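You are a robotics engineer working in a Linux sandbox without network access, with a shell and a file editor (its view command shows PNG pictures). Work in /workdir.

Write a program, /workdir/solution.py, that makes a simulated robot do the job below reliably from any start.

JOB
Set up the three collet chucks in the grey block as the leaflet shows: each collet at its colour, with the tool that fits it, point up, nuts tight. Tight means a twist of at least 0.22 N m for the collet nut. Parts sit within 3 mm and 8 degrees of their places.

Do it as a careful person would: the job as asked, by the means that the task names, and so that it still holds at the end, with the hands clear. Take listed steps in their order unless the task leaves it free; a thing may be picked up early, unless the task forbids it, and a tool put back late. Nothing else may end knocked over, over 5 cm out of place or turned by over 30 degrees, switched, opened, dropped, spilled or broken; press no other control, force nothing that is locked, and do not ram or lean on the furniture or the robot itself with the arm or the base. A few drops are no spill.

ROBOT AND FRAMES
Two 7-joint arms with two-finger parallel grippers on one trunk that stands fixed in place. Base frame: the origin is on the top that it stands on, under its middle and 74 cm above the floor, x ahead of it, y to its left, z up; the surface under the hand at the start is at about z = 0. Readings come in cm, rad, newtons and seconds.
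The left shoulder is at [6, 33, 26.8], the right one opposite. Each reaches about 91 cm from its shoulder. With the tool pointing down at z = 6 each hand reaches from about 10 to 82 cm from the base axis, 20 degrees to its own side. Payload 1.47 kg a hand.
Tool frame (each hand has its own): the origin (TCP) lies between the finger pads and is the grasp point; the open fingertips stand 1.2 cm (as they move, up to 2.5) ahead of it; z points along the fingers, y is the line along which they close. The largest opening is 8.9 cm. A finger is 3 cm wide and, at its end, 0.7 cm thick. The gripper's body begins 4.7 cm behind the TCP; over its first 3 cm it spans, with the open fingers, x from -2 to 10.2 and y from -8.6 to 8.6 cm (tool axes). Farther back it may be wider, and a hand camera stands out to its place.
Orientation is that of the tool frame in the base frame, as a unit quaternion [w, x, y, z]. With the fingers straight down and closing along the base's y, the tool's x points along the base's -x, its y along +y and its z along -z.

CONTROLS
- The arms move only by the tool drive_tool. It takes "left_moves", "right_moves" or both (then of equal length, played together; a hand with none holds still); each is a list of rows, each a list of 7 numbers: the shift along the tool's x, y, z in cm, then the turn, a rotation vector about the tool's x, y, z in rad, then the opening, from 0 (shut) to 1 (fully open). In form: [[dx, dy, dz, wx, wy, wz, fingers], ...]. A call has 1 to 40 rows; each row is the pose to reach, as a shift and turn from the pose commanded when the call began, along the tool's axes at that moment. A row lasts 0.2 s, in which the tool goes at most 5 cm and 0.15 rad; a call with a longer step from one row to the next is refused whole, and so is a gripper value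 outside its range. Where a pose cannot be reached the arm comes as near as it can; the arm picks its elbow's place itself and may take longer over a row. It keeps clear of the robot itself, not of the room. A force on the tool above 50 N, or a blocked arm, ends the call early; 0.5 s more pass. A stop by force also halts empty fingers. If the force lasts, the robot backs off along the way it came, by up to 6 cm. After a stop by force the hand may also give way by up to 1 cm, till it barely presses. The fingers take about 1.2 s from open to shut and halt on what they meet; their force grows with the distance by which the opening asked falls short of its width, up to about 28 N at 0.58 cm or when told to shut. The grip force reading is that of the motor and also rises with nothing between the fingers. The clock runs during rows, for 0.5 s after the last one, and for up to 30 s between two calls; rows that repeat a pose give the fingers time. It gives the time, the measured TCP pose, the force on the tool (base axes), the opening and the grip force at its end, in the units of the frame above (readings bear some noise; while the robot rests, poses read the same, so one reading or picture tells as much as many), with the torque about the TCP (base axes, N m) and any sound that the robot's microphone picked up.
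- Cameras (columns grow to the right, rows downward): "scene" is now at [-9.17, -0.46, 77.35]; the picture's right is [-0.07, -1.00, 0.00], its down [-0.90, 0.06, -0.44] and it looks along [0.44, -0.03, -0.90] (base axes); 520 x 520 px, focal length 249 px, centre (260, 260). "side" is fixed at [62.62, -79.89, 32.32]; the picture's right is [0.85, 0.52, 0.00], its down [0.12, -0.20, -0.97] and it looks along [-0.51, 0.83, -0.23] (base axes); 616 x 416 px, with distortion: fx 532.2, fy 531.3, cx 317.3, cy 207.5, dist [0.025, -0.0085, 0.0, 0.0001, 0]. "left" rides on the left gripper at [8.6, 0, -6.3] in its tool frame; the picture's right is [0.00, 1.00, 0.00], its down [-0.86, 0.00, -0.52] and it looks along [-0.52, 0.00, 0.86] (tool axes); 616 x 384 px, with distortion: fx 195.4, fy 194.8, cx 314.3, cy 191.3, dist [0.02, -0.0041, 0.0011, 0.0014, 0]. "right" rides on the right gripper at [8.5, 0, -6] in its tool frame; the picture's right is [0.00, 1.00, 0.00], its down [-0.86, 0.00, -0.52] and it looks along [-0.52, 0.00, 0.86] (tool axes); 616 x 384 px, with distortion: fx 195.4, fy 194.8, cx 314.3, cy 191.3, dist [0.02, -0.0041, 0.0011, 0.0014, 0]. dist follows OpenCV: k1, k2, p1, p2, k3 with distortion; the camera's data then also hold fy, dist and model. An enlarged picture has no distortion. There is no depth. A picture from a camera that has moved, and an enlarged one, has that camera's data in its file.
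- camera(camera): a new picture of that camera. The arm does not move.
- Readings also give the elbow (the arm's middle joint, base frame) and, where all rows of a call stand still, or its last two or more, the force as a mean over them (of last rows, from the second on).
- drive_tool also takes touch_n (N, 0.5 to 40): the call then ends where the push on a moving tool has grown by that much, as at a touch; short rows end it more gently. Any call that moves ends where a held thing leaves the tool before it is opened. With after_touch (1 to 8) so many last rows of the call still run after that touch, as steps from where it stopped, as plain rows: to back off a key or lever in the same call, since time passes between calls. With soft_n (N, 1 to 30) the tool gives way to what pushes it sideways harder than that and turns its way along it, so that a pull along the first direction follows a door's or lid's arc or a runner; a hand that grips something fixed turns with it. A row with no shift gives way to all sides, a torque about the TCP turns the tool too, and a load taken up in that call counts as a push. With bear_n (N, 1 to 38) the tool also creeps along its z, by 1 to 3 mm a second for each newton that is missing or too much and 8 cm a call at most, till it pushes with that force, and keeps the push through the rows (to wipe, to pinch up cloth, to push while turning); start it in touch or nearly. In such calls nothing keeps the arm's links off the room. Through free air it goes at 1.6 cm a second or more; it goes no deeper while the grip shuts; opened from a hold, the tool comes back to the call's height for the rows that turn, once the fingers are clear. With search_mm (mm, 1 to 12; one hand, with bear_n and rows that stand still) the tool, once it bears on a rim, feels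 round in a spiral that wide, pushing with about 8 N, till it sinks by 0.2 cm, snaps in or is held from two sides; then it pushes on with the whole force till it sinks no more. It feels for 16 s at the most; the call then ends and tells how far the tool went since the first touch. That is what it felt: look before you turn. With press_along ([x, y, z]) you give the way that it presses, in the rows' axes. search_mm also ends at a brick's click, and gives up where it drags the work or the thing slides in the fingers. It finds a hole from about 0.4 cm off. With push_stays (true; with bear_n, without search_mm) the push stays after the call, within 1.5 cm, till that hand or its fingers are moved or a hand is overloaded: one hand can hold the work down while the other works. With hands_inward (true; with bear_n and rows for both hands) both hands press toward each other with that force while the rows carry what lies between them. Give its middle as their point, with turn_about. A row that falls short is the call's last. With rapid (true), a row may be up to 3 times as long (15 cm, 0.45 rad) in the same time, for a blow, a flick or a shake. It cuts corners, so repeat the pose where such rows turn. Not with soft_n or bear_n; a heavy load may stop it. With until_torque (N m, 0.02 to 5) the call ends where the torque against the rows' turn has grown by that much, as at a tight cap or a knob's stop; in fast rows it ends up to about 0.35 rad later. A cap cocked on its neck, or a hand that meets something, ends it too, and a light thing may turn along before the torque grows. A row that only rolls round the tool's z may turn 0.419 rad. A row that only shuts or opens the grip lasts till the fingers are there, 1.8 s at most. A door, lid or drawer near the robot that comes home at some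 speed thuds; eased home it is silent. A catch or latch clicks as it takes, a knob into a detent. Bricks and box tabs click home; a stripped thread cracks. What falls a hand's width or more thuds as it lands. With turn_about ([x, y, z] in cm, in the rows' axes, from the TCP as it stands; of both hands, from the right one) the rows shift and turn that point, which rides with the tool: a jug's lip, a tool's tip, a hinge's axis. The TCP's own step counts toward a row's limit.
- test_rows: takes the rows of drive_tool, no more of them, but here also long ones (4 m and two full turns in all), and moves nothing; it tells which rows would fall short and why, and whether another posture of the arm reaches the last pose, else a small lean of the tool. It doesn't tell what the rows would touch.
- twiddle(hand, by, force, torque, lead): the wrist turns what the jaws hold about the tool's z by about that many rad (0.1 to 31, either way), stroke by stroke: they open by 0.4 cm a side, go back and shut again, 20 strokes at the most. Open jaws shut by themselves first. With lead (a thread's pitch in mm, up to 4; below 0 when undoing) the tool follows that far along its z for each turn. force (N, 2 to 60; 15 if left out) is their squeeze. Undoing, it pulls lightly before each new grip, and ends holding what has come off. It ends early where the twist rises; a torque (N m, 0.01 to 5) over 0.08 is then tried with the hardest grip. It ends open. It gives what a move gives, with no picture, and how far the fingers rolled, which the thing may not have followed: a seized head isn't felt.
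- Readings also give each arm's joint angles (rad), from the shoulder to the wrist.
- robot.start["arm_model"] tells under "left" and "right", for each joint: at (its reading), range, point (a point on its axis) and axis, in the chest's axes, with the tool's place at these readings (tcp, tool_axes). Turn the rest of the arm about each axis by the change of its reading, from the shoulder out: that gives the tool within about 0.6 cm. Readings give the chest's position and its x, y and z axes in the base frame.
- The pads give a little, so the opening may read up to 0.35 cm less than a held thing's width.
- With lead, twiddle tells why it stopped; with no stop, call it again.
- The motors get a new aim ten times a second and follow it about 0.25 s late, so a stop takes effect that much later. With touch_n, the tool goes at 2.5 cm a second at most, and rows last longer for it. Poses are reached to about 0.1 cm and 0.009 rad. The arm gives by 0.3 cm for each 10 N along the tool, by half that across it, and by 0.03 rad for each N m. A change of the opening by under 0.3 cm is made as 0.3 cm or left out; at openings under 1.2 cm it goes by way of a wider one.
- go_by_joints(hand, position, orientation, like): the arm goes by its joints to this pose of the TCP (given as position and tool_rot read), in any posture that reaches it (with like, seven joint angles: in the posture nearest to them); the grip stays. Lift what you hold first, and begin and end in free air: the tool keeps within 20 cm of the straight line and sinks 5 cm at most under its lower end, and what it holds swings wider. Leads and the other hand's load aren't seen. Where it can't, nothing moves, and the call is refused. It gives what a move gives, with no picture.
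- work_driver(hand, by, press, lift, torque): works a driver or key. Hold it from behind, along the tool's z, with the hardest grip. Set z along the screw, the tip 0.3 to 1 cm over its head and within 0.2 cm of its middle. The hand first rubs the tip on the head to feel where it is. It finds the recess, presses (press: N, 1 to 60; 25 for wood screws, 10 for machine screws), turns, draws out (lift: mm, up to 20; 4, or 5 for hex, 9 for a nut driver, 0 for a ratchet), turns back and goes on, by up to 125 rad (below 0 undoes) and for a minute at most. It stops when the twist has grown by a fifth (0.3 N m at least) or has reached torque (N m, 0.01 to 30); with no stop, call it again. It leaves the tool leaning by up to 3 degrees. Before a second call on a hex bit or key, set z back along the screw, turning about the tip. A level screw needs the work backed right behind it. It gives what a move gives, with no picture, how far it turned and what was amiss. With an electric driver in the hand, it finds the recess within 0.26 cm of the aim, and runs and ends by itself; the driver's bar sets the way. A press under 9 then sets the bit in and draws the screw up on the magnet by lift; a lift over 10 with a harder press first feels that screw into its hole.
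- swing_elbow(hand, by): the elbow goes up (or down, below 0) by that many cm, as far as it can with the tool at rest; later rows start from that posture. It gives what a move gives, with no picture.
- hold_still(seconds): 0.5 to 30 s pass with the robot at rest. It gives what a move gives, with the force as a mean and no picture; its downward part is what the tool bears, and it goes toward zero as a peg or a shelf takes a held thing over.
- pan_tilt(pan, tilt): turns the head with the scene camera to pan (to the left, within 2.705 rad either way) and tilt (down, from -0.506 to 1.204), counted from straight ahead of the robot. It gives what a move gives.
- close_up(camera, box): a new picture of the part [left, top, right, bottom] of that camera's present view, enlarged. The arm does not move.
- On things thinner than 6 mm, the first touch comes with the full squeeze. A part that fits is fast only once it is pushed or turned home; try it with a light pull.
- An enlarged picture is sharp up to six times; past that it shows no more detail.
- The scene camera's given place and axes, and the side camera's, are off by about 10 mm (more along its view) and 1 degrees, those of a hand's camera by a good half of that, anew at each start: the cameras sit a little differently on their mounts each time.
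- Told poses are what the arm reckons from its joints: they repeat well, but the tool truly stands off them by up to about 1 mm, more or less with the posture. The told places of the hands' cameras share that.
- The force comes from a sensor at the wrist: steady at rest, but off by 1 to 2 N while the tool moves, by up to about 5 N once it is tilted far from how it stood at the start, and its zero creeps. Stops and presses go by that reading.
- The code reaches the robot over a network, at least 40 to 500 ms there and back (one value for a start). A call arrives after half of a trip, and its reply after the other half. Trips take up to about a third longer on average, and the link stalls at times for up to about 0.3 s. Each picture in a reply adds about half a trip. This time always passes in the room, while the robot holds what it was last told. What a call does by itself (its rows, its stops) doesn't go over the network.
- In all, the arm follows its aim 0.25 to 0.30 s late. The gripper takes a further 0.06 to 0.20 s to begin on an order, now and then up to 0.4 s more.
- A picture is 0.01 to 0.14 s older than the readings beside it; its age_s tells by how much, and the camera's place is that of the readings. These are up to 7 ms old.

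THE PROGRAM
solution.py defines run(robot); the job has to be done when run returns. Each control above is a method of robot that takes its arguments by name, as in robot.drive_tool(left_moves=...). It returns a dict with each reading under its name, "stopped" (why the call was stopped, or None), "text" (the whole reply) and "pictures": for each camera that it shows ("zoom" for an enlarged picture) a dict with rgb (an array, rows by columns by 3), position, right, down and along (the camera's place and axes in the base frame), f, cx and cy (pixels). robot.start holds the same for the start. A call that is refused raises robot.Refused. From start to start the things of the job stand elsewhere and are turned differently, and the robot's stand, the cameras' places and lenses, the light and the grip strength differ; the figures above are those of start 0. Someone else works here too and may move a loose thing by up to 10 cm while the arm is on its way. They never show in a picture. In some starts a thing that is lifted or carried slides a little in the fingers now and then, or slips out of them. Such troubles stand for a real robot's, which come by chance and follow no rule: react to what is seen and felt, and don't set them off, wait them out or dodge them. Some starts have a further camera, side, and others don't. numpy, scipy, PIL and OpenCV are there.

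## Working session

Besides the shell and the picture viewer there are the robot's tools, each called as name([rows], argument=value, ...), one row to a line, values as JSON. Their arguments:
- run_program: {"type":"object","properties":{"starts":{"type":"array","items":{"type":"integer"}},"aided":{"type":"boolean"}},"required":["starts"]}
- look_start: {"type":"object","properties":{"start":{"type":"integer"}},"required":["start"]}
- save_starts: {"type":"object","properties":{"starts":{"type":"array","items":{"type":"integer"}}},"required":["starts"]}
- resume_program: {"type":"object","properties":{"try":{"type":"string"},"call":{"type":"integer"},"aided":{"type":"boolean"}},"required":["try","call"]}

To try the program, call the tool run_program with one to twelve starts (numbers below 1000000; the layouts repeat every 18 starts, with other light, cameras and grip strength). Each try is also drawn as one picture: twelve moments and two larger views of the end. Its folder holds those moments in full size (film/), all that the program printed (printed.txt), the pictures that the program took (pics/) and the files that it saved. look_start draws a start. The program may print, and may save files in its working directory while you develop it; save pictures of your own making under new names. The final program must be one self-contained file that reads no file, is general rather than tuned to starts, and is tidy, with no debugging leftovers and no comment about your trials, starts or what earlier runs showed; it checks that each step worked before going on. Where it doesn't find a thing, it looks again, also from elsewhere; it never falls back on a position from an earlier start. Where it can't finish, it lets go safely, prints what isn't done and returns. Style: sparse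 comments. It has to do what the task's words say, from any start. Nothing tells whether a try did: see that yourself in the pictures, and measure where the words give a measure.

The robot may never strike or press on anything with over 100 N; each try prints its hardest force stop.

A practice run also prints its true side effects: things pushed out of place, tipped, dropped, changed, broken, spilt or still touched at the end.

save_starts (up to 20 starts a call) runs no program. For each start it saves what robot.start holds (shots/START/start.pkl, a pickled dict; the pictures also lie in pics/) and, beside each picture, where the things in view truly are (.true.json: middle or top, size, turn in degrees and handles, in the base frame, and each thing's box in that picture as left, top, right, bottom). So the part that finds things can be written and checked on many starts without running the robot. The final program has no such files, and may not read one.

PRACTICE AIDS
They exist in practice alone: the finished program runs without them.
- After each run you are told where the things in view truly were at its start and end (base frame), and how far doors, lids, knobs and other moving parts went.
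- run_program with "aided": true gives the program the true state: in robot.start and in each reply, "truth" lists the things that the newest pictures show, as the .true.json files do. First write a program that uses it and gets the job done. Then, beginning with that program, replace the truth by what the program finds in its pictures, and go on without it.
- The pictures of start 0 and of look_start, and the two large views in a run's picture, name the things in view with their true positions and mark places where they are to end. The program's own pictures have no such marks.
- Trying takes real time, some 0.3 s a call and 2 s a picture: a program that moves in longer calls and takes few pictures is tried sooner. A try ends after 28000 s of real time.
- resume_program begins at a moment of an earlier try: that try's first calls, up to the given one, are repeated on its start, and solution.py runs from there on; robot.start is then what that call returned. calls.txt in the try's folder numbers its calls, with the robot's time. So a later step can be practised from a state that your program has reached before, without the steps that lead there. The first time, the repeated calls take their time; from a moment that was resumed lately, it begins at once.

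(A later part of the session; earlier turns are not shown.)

```bash
cd /workdir; ls; wc -l src/*.py
```

```text
__pycache__
build.sh
cal.pkl
col.pkl
dev.py
ed.py
fing.pkl
g1.py
g10.py
g11.py
g12.py
g13.py
g2.py
g3.py
g4.py
g5.py
g6.py
g7.py
g8.py
g9.py
logmont.py
lst.py
m0.py
m1.py
m1b.py
m2.py
m3.py
mont.py
mounts.pkl
off.py
pics
runs
shots
solution.py
src
start0
t1.py
t2.py
t3.py
v
x_base.py
  134 src/a_geom.py
  102 src/b_kin.py
  319 src/c_hand.py
  140 src/d_see.py
  115 src/e_shapes.py
  179 src/f_fit.py
  178 src/g_world.py
   17 src/h_job.py
 1184 total
```

```bash
cd /workdir; cat src/a_geom.py src/b_kin.py src/c_hand.py
```

```text
"""Sets up the three collet chucks in the grey block: chucks, collets, tools, nuts (cm, rad, N)."""
import itertools
from collections import namedtuple

import cv2
import numpy as np
from scipy.ndimage import gaussian_filter1d
from scipy.optimize import least_squares
from scipy.spatial.transform import Rotation


class Trouble(Exception):
    """A step did not work out."""


# ---------------------------------------------------------------- poses and solids

X, Y, Z = np.eye(3)
rad = np.radians
norm = np.linalg.norm


def unit(v):
    return v / np.maximum(norm(v, axis=-1, keepdims=True), 1e-9)


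def wrap(angle, period=2 * np.pi):
    return (angle + period / 2) % period - period / 2


def rot(vector):
    return Rotation.from_rotvec(vector).as_matrix()


def rotvec(matrix):
    return Rotation.from_matrix(matrix).as_rotvec()


def pose(at=(0, 0, 0), turn=np.eye(3)):
    T = np.eye(4)
    T[:3, :3], T[:3, 3] = turn, at
    return T


def inverse(T):
    return pose(-T[:3, 3] @ T[:3, :3], T[:3, :3].T)


def apply(T, points):
    return np.asarray(points, float) @ T[:3, :3].T + T[:3, 3]


def shifted(T, by):
    return pose(T[:3, 3] + by, T[:3, :3])


def turned(T, vector, about):
    R = rot(vector)
    return pose(about + R @ (T[:3, 3] - about), R @ T[:3, :3])


def swing(a, b):
    """The shortest rotation vector that takes direction a to direction b."""
    normal = np.cross(a, b)
    return (unit(normal) if norm(normal) > 1e-6 else unit(np.cross(a, X + 2 * Y))) * np.arctan2(norm(normal), a @ b)


def angle_between(a, b):
    return np.arccos(np.clip(unit(a) @ unit(b), -1, 1))


def bearing(v):
    return np.arctan2(v[1], v[0])


def heading(angle):
    return np.array([np.cos(angle), np.sin(angle), 0])


def facing(yaw, pitch=0):
    """Fingers down, the camera looking towards yaw; a positive pitch raises the camera's side."""
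    return rot(Z * yaw) @ np.diag([-1.0, 1, -1]) @ rot(Y * pitch)


def between(A, B, step, turn):
    """Poses along the straight way from A (left out) to B."""
    shift, spin = B[:3, 3] - A[:3, 3], rotvec(A[:3, :3].T @ B[:3, :3])
    n = max(1, int(np.ceil(max(norm(shift) / step, norm(spin) / turn))))
    return [pose(A[:3, 3] + shift * k / n, A[:3, :3] @ rot(spin * k / n)) for k in range(1, n + 1)]


SPHERE = np.array([np.sqrt(1 - z * z) * heading(2.4 * k) + z * Z for k, z in enumerate(np.linspace(-0.99, 0.99, 80))])


class Solid:
    """A box (three half sizes) or a cylinder (radius, half length) to keep clear of."""

    def __init__(self, T, half, slack=0.0):
        self.T, self.back, self.half, self.slack = T, inverse(T), np.array(half, float), slack

    @classmethod
    def rod(cls, a, b, radius, slack=0.0):
        a, b = np.array(a, float), np.array(b, float)
        return cls(pose((a + b) / 2, rot(swing(Z, unit(b - a)))), (radius, norm(b - a) / 2), slack)

    @classmethod
    def ball(cls, centre, radius):
        return cls(pose(centre), (0, 0, 0), radius)

    def corners(self):
        core = np.sign(SPHERE) * self.half if len(self.half) == 3 else np.column_stack(
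            [unit(SPHERE[:, :2]) * self.half[0], np.sign(SPHERE[:, 2]) * self.half[1]])
        return apply(self.T, core + self.slack * SPHERE)

    def distance(self, points):
        p = np.abs(apply(self.back, points))
        if len(self.half) == 2:
            p = np.stack([np.hypot(p[..., 0], p[..., 1]), p[..., 2]], -1)
        p -= self.half
        return norm(np.maximum(p, 0), axis=-1) + np.minimum(p.max(-1), 0) - self.slack


def clearance(centres, radii, solids):
    """The smallest gap between balls (..., n, 3) and the solids, for each leading index."""
    gap = np.full(centres.shape[:-2], 20.0)
    flat = centres.reshape(-1, 3)
    sizes = np.broadcast_to(radii, centres.shape[:-1]).ravel()
    for solid in solids:
        near = np.flatnonzero(norm(flat - solid.T[:3, 3], axis=1) - sizes < norm(solid.half) + solid.slack + 5)
        if len(near):
            gaps = np.full(len(flat), 20.0)
            gaps[near] = solid.distance(flat[near]) - sizes[near]
            gap = np.minimum(gap, gaps.reshape(centres.shape[:-1]).min(-1))
    return gap


# ---------------------------------------------------------------- the robot's shape

OPENING = 8.88


def camera_pole(pan):
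    T = pose(turn=rot(Z * pan))
    return [Solid.rod((0, 0, 0), (0, 0, 8), 5.2), Solid(T @ pose((0, 0, 9.5)), (8.5, 2.8, 1.8)),
            Solid.rod(*apply(T, [(1.5, 0, 10), (-9, 0, 75)]), 2.5)]


def tip_reach(width):
    """How far the fingertips stand ahead of the TCP at this opening."""
    return np.sqrt(5.5 ** 2 - (width / 2 - 0.9) ** 2) - 2.99


def gripper_balls(width):
    """Rows of x, y, z, radius in the tool frame that fill the fingers, the body and the camera."""
    tip, pad = tip_reach(width), width / 2
    lever = np.arccos((pad - 0.9) / 5.5) - 0.55
    knuckle = np.array([3.5 + 4.4 * np.cos(lever), -9.1 + 4.4 * np.sin(lever)])
    hinge = np.array([pad + 2.6, tip - 6.1])
    side = [(x, pad + 0.35, tip - z, 0.35) for x in (-1.15, -0.4, 0.4, 1.15) for z in (0.35, 1.0)]
    side += [(x, pad + 0.55, tip - z, 0.55) for x in (-0.95, 0, 0.95) for z in (1.9, 2.8, 3.6)]
    side += [(0, pad + 1.2, tip - 4.6, 1.1), (0, *hinge, 1.2), (0, *knuckle, 1.1), (0, *(knuckle + hinge) / 2, 1.1),
             (0, *(knuckle + (3.5, -9.1)) / 2, 1.2), (0, 3, -6.7, 2.1), (0, 2.2, -9.5, 3.0), (0, 0.8, -13, 4.0)]
    middle = [(0, 0, -6.7, 2.1), (-3.8, 0, -10.5, 1.8), (9.0, 0, -7.0, 2.3), (6.3, 0, -9.5, 1.4), (0, 0, -17, 4.4)]
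    return np.array(side + [(x, -y, z, r) for x, y, z, r in side] + middle)


class Chain:
    """Kinematics of one arm; every method takes many postures (rows of joint angles) at once."""

    def __init__(self, model, chest):
        self.zero = np.array(model["at"])
        self.low, self.high = np.array(model["range"]).T
        self.points, self.axes = apply(chest, model["point"]), np.array(model["axis"]) @ chest[:3, :3].T
        self.axes = unit(self.axes)
        self.tool = chest @ pose(model["tcp"], Rotation.from_matrix(np.transpose(model["tool_axes"])).as_matrix())
        self.cross = np.array([np.cross(np.eye(3), a) for a in self.axes])
        shoulder, upper, elbow, wrist = self.points[[1, 2, 3, 5]]
        bend = wrist + self.axes[4] * ((elbow - wrist) @ self.axes[4])
        neck = self.tool[:3, 3] - 24.7 * self.tool[:3, 2]
        balls = [(1, shoulder, 10.0), (2, upper, 6.0), (2, (shoulder + upper) / 2, 5.5), (3, elbow, 7.0)]
        balls += [(4, bend + (wrist - bend) * k, 5.0) for k in (0.15, 0.35, 0.55, 0.75)]
        balls += [(4, wrist, 5.5), (5, neck, 5.5), (5, (neck + wrist) / 2, 5.5), (5, neck + 4 * self.tool[:3, 2], 4.8)]
        self.link, self.centres, self.radii = (np.array(c) for c in zip(*balls))
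        self.base = shoulder * (1, 1, 0)
        self.column = [Solid.rod(self.base, self.base + top * Z, radius)
                       for top, radius in ((1, 6.35), (4, 5.9), (9, 5.3), (31, 4.7))]
        self.column.append(Solid(pose(self.base + (-7.5, 0, 3)), (3.5, 2.5, 3)))

    def links(self, q):
        R, t = np.broadcast_to(np.eye(3), (len(q), 3, 3)), np.zeros((len(q), 3))
        sin, cos = np.sin(q - self.zero)[..., None, None], np.cos(q - self.zero)[..., None, None]
        turns, shifts = [], []
        for j, (K, point) in enumerate(zip(self.cross, self.points)):
            joint = np.eye(3) + sin[:, j] * K + (1 - cos[:, j]) * (K @ K)
            t = t + R @ point
            R = R @ joint
            t = t - R @ point
            turns.append(R)
            shifts.append(t)
        return np.stack(turns, 1), np.stack(shifts, 1)

    def tools(self, q, links=None):
        R, t = links or self.links(q)
        T = np.tile(np.eye(4), (len(q), 1, 1))
        T[:, :3, :3], T[:, :3, 3] = R[:, 6] @ self.tool[:3, :3], R[:, 6] @ self.tool[:3, 3] + t[:, 6]
        return T

    def balls(self, q):
        R, t = self.links(q)
        return np.einsum("bkij,kj->bki", R[:, self.link], self.centres) + t[:, self.link]

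    def solve(self, q, goals, rounds):
        """Least-motion inverse kinematics. Gives the postures and what they miss the goals by."""
        for k in range(rounds + 1):
            R, t = self.links(q)
            T = self.tools(q, (R, t))
            miss = np.hstack([(goals[..., :3, 3] - T[:, :3, 3]) / 20,
                              rotvec(goals[..., :3, :3] @ T[:, :3, :3].transpose(0, 2, 1))])
            if k == rounds:
                return q, 20 * norm(miss, axis=1)
            axes = np.einsum("bkij,kj->bki", R, self.axes)
            levers = T[:, None, :3, 3] - np.einsum("bkij,kj->bki", R, self.points) - t
            J = np.concatenate([np.cross(axes, levers) / 20, axes], 2)
            step = (J @ np.linalg.solve(J.transpose(0, 2, 1) @ J + 0.002 * np.eye(6), miss[..., None]))[..., 0]
            q = np.clip(q + step / np.maximum(1, np.abs(step).max(1, keepdims=True) / 0.5), self.low, self.high)

    def margin(self, q):
        return np.minimum(q - self.low, self.high - q).min(-1)

    def seeds(self, goal):
        """Starting postures: elbow up and swung to either side, wrist both ways."""
        azimuth = bearing(goal[:3, 3] - 20 * goal[:3, 2] - self.base) * np.sign(self.axes[0, 2])
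        same_way = np.sign(self.axes[0, 2] * self.axes[2, 2])
        return np.clip([(azimuth + elbow, -0.2, -elbow * same_way, 2.2, flip, bend, spin)
                        for elbow in (0, -0.8, 0.8) for flip, bend in ((0, 1.2), (2.2, -0.8), (-2.2, -0.8))
                        for spin in (-2, 0, 2)], self.low, self.high)


# ---------------------------------------------------------------- moving a hand

class Route:
    """Tool poses to follow, the cost of choosing them, and whatever the caller wants back."""

    def __init__(self, cost, *poses, tag=None):
        self.cost, self.poses, self.tag = cost, poses, tag

    def steps(self, n=4):
        out = [self.poses[0]]
        for A, B in zip(self.poses, self.poses[1:]):
            shift, spin = B[:3, 3] - A[:3, 3], rotvec(A[:3, :3].T @ B[:3, :3])
            out += [pose(A[:3, 3] + shift * k / n, A[:3, :3] @ rot(spin * k / n)) for k in range(1, n + 1)]
        return np.array(out)


def place_balls(T, balls):
    return np.einsum("...ij,kj->...ki", T[..., :3, :3], balls[:, :3]) + T[..., None, :3, 3]


class Hand:
    def __init__(self, robot, name, shared):
        start = robot.start
        self.robot, self.name, self.shared = robot, name, shared
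        self.chain = Chain(start["arm_model"][name], pose(start["chest position"], np.transpose(start["chest axes"])))
        self.pole = camera_pole(start["head pan, tilt"][0])
        self.other, self.load = None, np.zeros((0, 4))
        self.aim = self.T
        self.opening = 0.0 if start[name + "_grip_force"] > 10 else min(1.0, self.width / OPENING)
        self.camera = Camera(self)

    @property
    def T(self):
        w, x, y, z = self.shared[self.name + "_tool_rot"]
        return pose(self.shared[self.name + "_position"], Rotation.from_quat([x, y, z, w]).as_matrix())

    q = property(lambda self: np.array(self.shared[self.name + "_joint angles"], float))
    width = property(lambda self: self.shared[self.name + "_width"])
    force = property(lambda self: np.array(self.shared[self.name + "_ft_force"], float))
    torque = property(lambda self: np.array(self.shared[self.name + "_torque"], float))

    def call(self, control, **arguments):
        reply = getattr(self.robot, control)(**arguments)
        self.shared.update(reply)
        return reply

    def rows(self, poses):
        back = inverse(self.aim)
        return [[*map(float, D[:3, 3]), *map(float, rotvec(D[:3, :3])), float(self.opening)]
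                for D in (back @ T for T in poses)]

    def drive(self, poses, **options):
        """Plays the poses as rows. Gives the reply of the last call."""
        while True:
            count = next((k for k, T in enumerate(poses[:40])
                          if k and norm(rotvec(self.aim[:3, :3].T @ T[:3, :3])) > 2.4), 40)
            part, poses = poses[:count], poses[count:]
            reply = self.call("drive_tool", **{self.name + "_moves": self.rows(part)}, **options)
            off = inverse(part[-1]) @ self.T
            self.arrived = not reply["stopped"] and norm(off[:3, 3]) < 0.6 and norm(rotvec(off[:3, :3])) < 0.05
            exact = self.arrived and norm(off[:3, 3]) < 0.15 and not {"bear_n", "soft_n"} & set(options)
            self.aim = part[-1] @ pose(0.2 * off[:3, 3], rot(0.2 * rotvec(off[:3, :3]))) if exact else self.T
            if not poses or not self.arrived:
                return reply

    def move(self, *goals, step=3.0, turn=0.12, **options):
        """Goes straight from goal to goal and comes to rest."""
        poses = []
        for A, B in zip((self.aim,) + goals, goals):
            poses += between(A, B, step, turn)
        return self.drive(poses + [goals[-1]] * 2, **options)

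    def set_gap(self, width, **options):
        self.opening = float(np.clip(width / OPENING, 0, 1))
        return self.drive([self.aim] * 3, **options)

    def rest(self, seconds=0.5):
        return self.call("hold_still", seconds=seconds)

    def test(self, poses):
        return self.robot.test_rows(**{self.name + "_moves": self.rows(poses)})["text"]

    def in_reach(self, poses):
        keep = np.unique(np.linspace(0, len(poses) - 1, min(len(poses), 20)).round().astype(int))
        return "every row is in reach" in self.test([poses[k] for k in keep])

    def arm(self, links=8):
        centres = self.chain.balls(self.q[None])[0]
        return self.chain.column + [Solid.ball(c, r + 1) for c, r in zip(centres[:links], self.chain.radii)]

    def body(self):
        """This arm and hand as solids for the other one to keep clear of."""
        balls = gripper_balls(self.width)
        balls = np.vstack([balls[balls[:, 3] > 1.1], [0, 0, 0, max(3.0, self.width / 2 + 1.5)], self.load])
        return self.arm(None) + [Solid.ball(apply(self.T, ball[:3]), ball[3] + 1) for ball in balls]

    def hand_gap(self, T, solids, width, loaded=True):
        """Room to spare round the hand at poses T; the bulky parts ask for more than the fingertips."""
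        balls = gripper_balls(width)
        balls[:, 3] += np.where(balls[:, 3] < 0.6, 0, np.where(balls[:, 3] < 1.5, 0.2, 0.5))
        balls = np.vstack([balls, self.load]) if loaded else balls
        centres = place_balls(T, balls)
        return np.minimum(clearance(centres, balls[:, 3], solids), (centres[..., 2] - balls[:, 3]).min(-1))

    def self_gap(self, T, width):
        balls = gripper_balls(width)
        return clearance(place_balls(T, balls), balls[:, 3], self.chain.column + self.pole + self.other.body())

    def arm_gap(self, q, solids):
        """Room to spare round the arm's links."""
        chain = self.chain
        centres, radii = chain.balls(q), chain.radii
        room = clearance(centres[:, 1:], radii[1:], solids + self.pole + self.other.body())
        room = np.minimum(room, (centres[..., 2] - radii).min(1))
        own = clearance(centres[:, 5:], radii[5:], chain.column)
        balls = gripper_balls(OPENING)[-5:]
        hand = np.concatenate([place_balls(chain.tools(q), balls), centres[:, 7:]], 1)
        gaps = norm(hand[:, :, None] - centres[:, None, :3], axis=-1) - radii[:3]
        fold = (gaps - np.concatenate([balls[:, 3], radii[7:]])[:, None]).min((1, 2))
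        return np.minimum(np.minimum(room, own), fold + 2) - 1.5

    def follow(self, q, paths):
        """The postures that the arm takes along paths (n, steps, 4, 4), and which paths it keeps to."""
        postures, kept = [], np.ones(len(q), bool)
        for k in range(paths.shape[1]):
            after, miss = self.chain.solve(q, paths[:, k], 3)
            kept &= (miss < 0.4) & (np.abs(after - q).max(1) < 0.7) & (self.chain.margin(after) > min(0.06, self.chain.margin(self.q) - 0.02))
            q = after
            postures.append(q)
        return np.stack(postures, 1), kept

    def posture_cost(self, Q, solids):
        """Cost of postures (n, steps, 7) near the work; infinite where the arm has no room."""
        gap = self.arm_gap(Q.reshape(-1, 7), solids).reshape(Q.shape[:2]).min(1)
        elbow = self.chain.balls(Q[:, -1])[:, 3, 2]
        return (np.where(gap > 0, 0.2 * np.maximum(0, 4 - gap), np.inf) + 0.02 * np.maximum(0, 50 - elbow)
                + 4 * np.maximum(0, 0.5 - self.chain.margin(Q).min(1))
                + 2 * np.maximum(0, 0.5 - np.abs(Q[..., 5]).min(1)) + 4 * (Q[:, -1, 5] < 0))

    def arc(self, B, height, long_way):
        """Up, round the arm's base at that height, and down to B."""
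        A, base = self.aim, self.chain.base
        a, b = A[:3, 3] - base, B[:3, 3] - base
        spin = wrap(bearing(B[:3, 1]) - bearing(A[:3, 1]))
        spin -= long_way * 2 * np.pi * np.sign(spin)
        lean = rotvec(A[:3, :3].T @ rot(-spin * Z) @ B[:3, :3])
        s = np.linspace(0, 1, 25)[1:, None]
        azimuth = bearing(a) + s * (bearing(b) - bearing(a))
        radius = np.hypot(*a[:2]) * (1 - s) + np.hypot(*b[:2]) * s
        radius += np.maximum(0, 27 - radius) * np.sin(np.pi * s) * min(1, norm(a - b) / 25)
        za, zb = max(a[2], height), max(b[2], height)
        middle = np.tile(np.eye(4), (len(s), 1, 1))
        middle[:, :3, :3] = rot(s * spin * Z) @ A[:3, :3] @ rot(s * lean)
        middle[:, :3, 3] = base + np.hstack([radius * np.cos(azimuth), radius * np.sin(azimuth), za + s * (zb - za)])
        return np.array([shifted(A, Z * (za - a[2]) * k / 4) for k in range(1, 5)] + list(middle)
                        + [shifted(B, Z * (zb - b[2]) * k / 4) for k in range(3, -1, -1)])

    def straight_plans(self, routes, solids, near):
        """Ways to the routes that keep the arm's present posture."""
        here = self.hand_gap(self.aim, solids, self.width)
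        tried = []
        for route, long_way in itertools.product(routes, (0, 1)):
            end = self.hand_gap(route.poses[0], solids, self.width)
            low = min(self.aim[2, 3], route.poses[0][2, 3])
            for height in low + np.array([0, 3, 6, 10, 15, 22, 30]):
                path = self.arc(route.poses[0], height, long_way)
                gap = self.hand_gap(path, solids, self.width)
                if gap.min() > min(1.5, here, end) - 0.1 and gap[8:24].min() > min(1.5, 0.3 * norm(path[-1] - self.aim)):
                    tried.append((route, path, 0.01 * (height - low)))
                    break
        if not tried:
            return []
        paths = np.array([np.concatenate([path, route.steps()]) for route, path, _ in tried])
        Q, kept = self.follow(np.tile(self.q, (len(tried), 1)), paths)
        plans = []
        for k in np.flatnonzero(kept):
            route, path, cost = tried[k]
            transit = Q[k, :len(path)]
            if self.arm_gap(transit, solids).min() > min(0, self.arm_gap(self.q[None], solids)[0] - 0.3):
                cost += route.cost + self.posture_cost(Q[k, None, len(path):], near)[0]
                plans.append((cost + 0.1 * np.abs(np.diff(transit, axis=0)).sum(), route, path))
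        return plans

    def joint_plans(self, routes, near):
        """Postures from which the routes can be followed."""
        seeds = [np.vstack([self.q, self.chain.seeds(route.poses[-1])]) for route in routes]
        which = np.repeat(np.arange(len(routes)), len(seeds[0]))
        paths = np.array([route.steps()[::-1] for route in routes])[which]
        q, miss = self.chain.solve(np.vstack(seeds), paths[:, 0], 30)
        good = np.flatnonzero((miss < 0.1) & (self.chain.margin(q) > 0.06))
        if not len(good):
            return []
        Q, kept = self.follow(q[good], paths[good])
        cost = self.posture_cost(Q[:, ::-1], near) + 0.1 * np.abs(Q[:, -1] - self.q).sum(1) + np.where(kept, 0, np.inf)
        plans = []
        for k, route in enumerate(routes):
            mine = np.flatnonzero(which[good] == k)
            plans += [(route.cost + cost[j], route, Q[j, -1]) for j in mine[np.argsort(cost[mine])][:2]]
        return plans

    def joint_way(self, goal, solids):
        """Postures that lead from here to the goal posture through free air."""
        def gap(q):
            T = self.chain.tools(q)
            return np.minimum(np.minimum(self.hand_gap(T, solids, self.width) - 1.5, self.self_gap(T, self.width) - 2.2),
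                              self.arm_gap(q, solids))

        def free(a, b):
            way = np.linspace(a, b, 3 + int(np.abs(b - a).max() / 0.07))
            moved = [np.abs(way - end).max(1) for end in (start, goal)]
            leeway = [min(0, g) - 0.3 + 4 * m for g, m in zip(ends, moved)]
            return (gap(way) > np.minimum(0.5, np.minimum(*leeway))).all()

        start = self.q
        ends = gap(np.array([start, goal]))
        if free(start, goal):
            return [goal]
        rng = np.random.default_rng(0)
        both = np.array([start, goal])
        for rise in (6, 14, 24):
            raised = np.array([shifted(T, Z * rise) for T in self.chain.tools(both)])
            a, b = self.chain.solve(both, raised, 15)[0]
            if free(a, b) and free(start, a) and free(b, goal):
                return [a, b, goal]
        for spread in (0.3, 0.6, 1.0, 1.4):
            vias = start + rng.uniform(0.2, 0.8, (80, 1)) * (goal - start) + rng.normal(0, spread, (80, 7))
            vias = vias[self.chain.margin(vias) > 0.15]
            vias = vias[gap(vias) > 2] if len(vias) else vias
            for via in sorted(vias, key=lambda v: norm(v - start) + norm(v - goal))[:15]:
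                if free(start, via) and free(via, goal):
                    return [via, goal]
        return None

    def go_by_joints(self, goal, T, solids):
        way = self.joint_way(goal, solids)
        if way is None:
            return False
        postures = []
        for a, b in zip([self.q] + way, way):
            postures += list(np.linspace(a, b, 2 + int(np.abs(b - a)[:6].max() / 1.1))[1:])
        for q, target in zip(postures, list(self.chain.tools(np.array(postures)))[:-1] + [T]):
            x, y, z, w = Rotation.from_matrix(target[:3, :3]).as_quat()
            try:
                reply = self.call("go_by_joints", hand=self.name, position=target[:3, 3].tolist(),
                                  orientation=[float(v) for v in (w, x, y, z)], like=q.tolist())
            except self.robot.Refused:
                return False
            if reply["stopped"] or norm(self.T[:3, 3] - target[:3, 3]) > 0.5:
                self.aim = self.T
                raise Trouble(f"the {self.name} arm was stopped on its way: {reply['stopped']}")
            self.aim = target
        self.rest()
        return True

    def screen(self, routes, near, width):
        """The routes on which the hand itself has room, cheapest first."""
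        if not routes:
            return []
        steps = np.array([route.steps(2) for route in routes])
        room = self.hand_gap(steps, near, width, loaded=False).min(1)
        own = self.self_gap(steps, width).min(1)
        out = [Route(route.cost + 1.5 * max(0, 0.8 - r) + 1.5 * max(0, 3.2 - o), *route.poses, tag=route.tag)
               for route, r, o in zip(routes, room, own) if r > 0.08 and o > 1.6]
        return sorted(out, key=lambda route: route.cost)

    def go(self, routes, solids, near=None, width=None, batches=8):
        """Moves to the first pose of the best route that can be followed, and gives that route (or None).

        solids are avoided on the way there, near (by default the same) along the route itself."""
        near = solids if near is None else near
        routes = self.screen(routes, near, self.width if width is None else width)
        for first in range(0, min(len(routes), 16 * batches), 16):
            batch = routes[first:first + 16]
            refused = []
            for _ in range(3):
                origin = self.q
                batch = [route for route in batch if route not in refused]
                if not batch:
                    break
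                plans = self.straight_plans(batch if len(self.load) else batch[:6], solids, near)
                if not (len(self.load) and any(cost < 10 for cost, _, _ in plans)):
                    plans += [(cost + 0.3, route, q) for cost, route, q in self.joint_plans(batch, near)]
                for cost, route, way in sorted(plans, key=lambda plan: plan[0]):
                    if not np.isfinite(cost) or route in refused:
                        continue
                    if way.ndim > 1:
                        if not self.in_reach(list(way) + list(route.poses)):
                            continue
                        reply = self.drive(thinned(self.aim, way))
                        if reply["stopped"]:
                            raise Trouble(f"the {self.name} hand was stopped on its way: {reply['stopped']}")
                        if self.arrived:
                            return route
                    elif len(route.poses) > 1 and "no clear posture" in self.test(route.poses[-1:]):
                        refused.append(route)
                    elif self.go_by_joints(way, route.poses[0], solids):
                        if len(route.poses) == 1 or self.in_reach(route.poses[1:]):
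                            return route
                        refused.append(route)
                    if np.abs(self.q - origin).max() > 0.02:
                        break
                else:
                    break
        return None


def thinned(start, path, step=3.5, turn=0.13):
    """Rows of an even pace along a finely drawn path, ending at rest."""
    fine = [T for A, B in zip([start] + list(path), path) for T in between(A, B, step / 4, turn / 4)]
    rows, last = [], start
    for T, following in zip(fine, fine[1:]):
        off = inverse(last) @ following
        ease = min(1.0, 0.4 + 0.3 * len(rows))
        if norm(off[:3, 3]) > ease * step or norm(rotvec(off[:3, :3])) > ease * turn:
            rows.append(T)
            last = T
    return rows + [path[-1]] * 3
```

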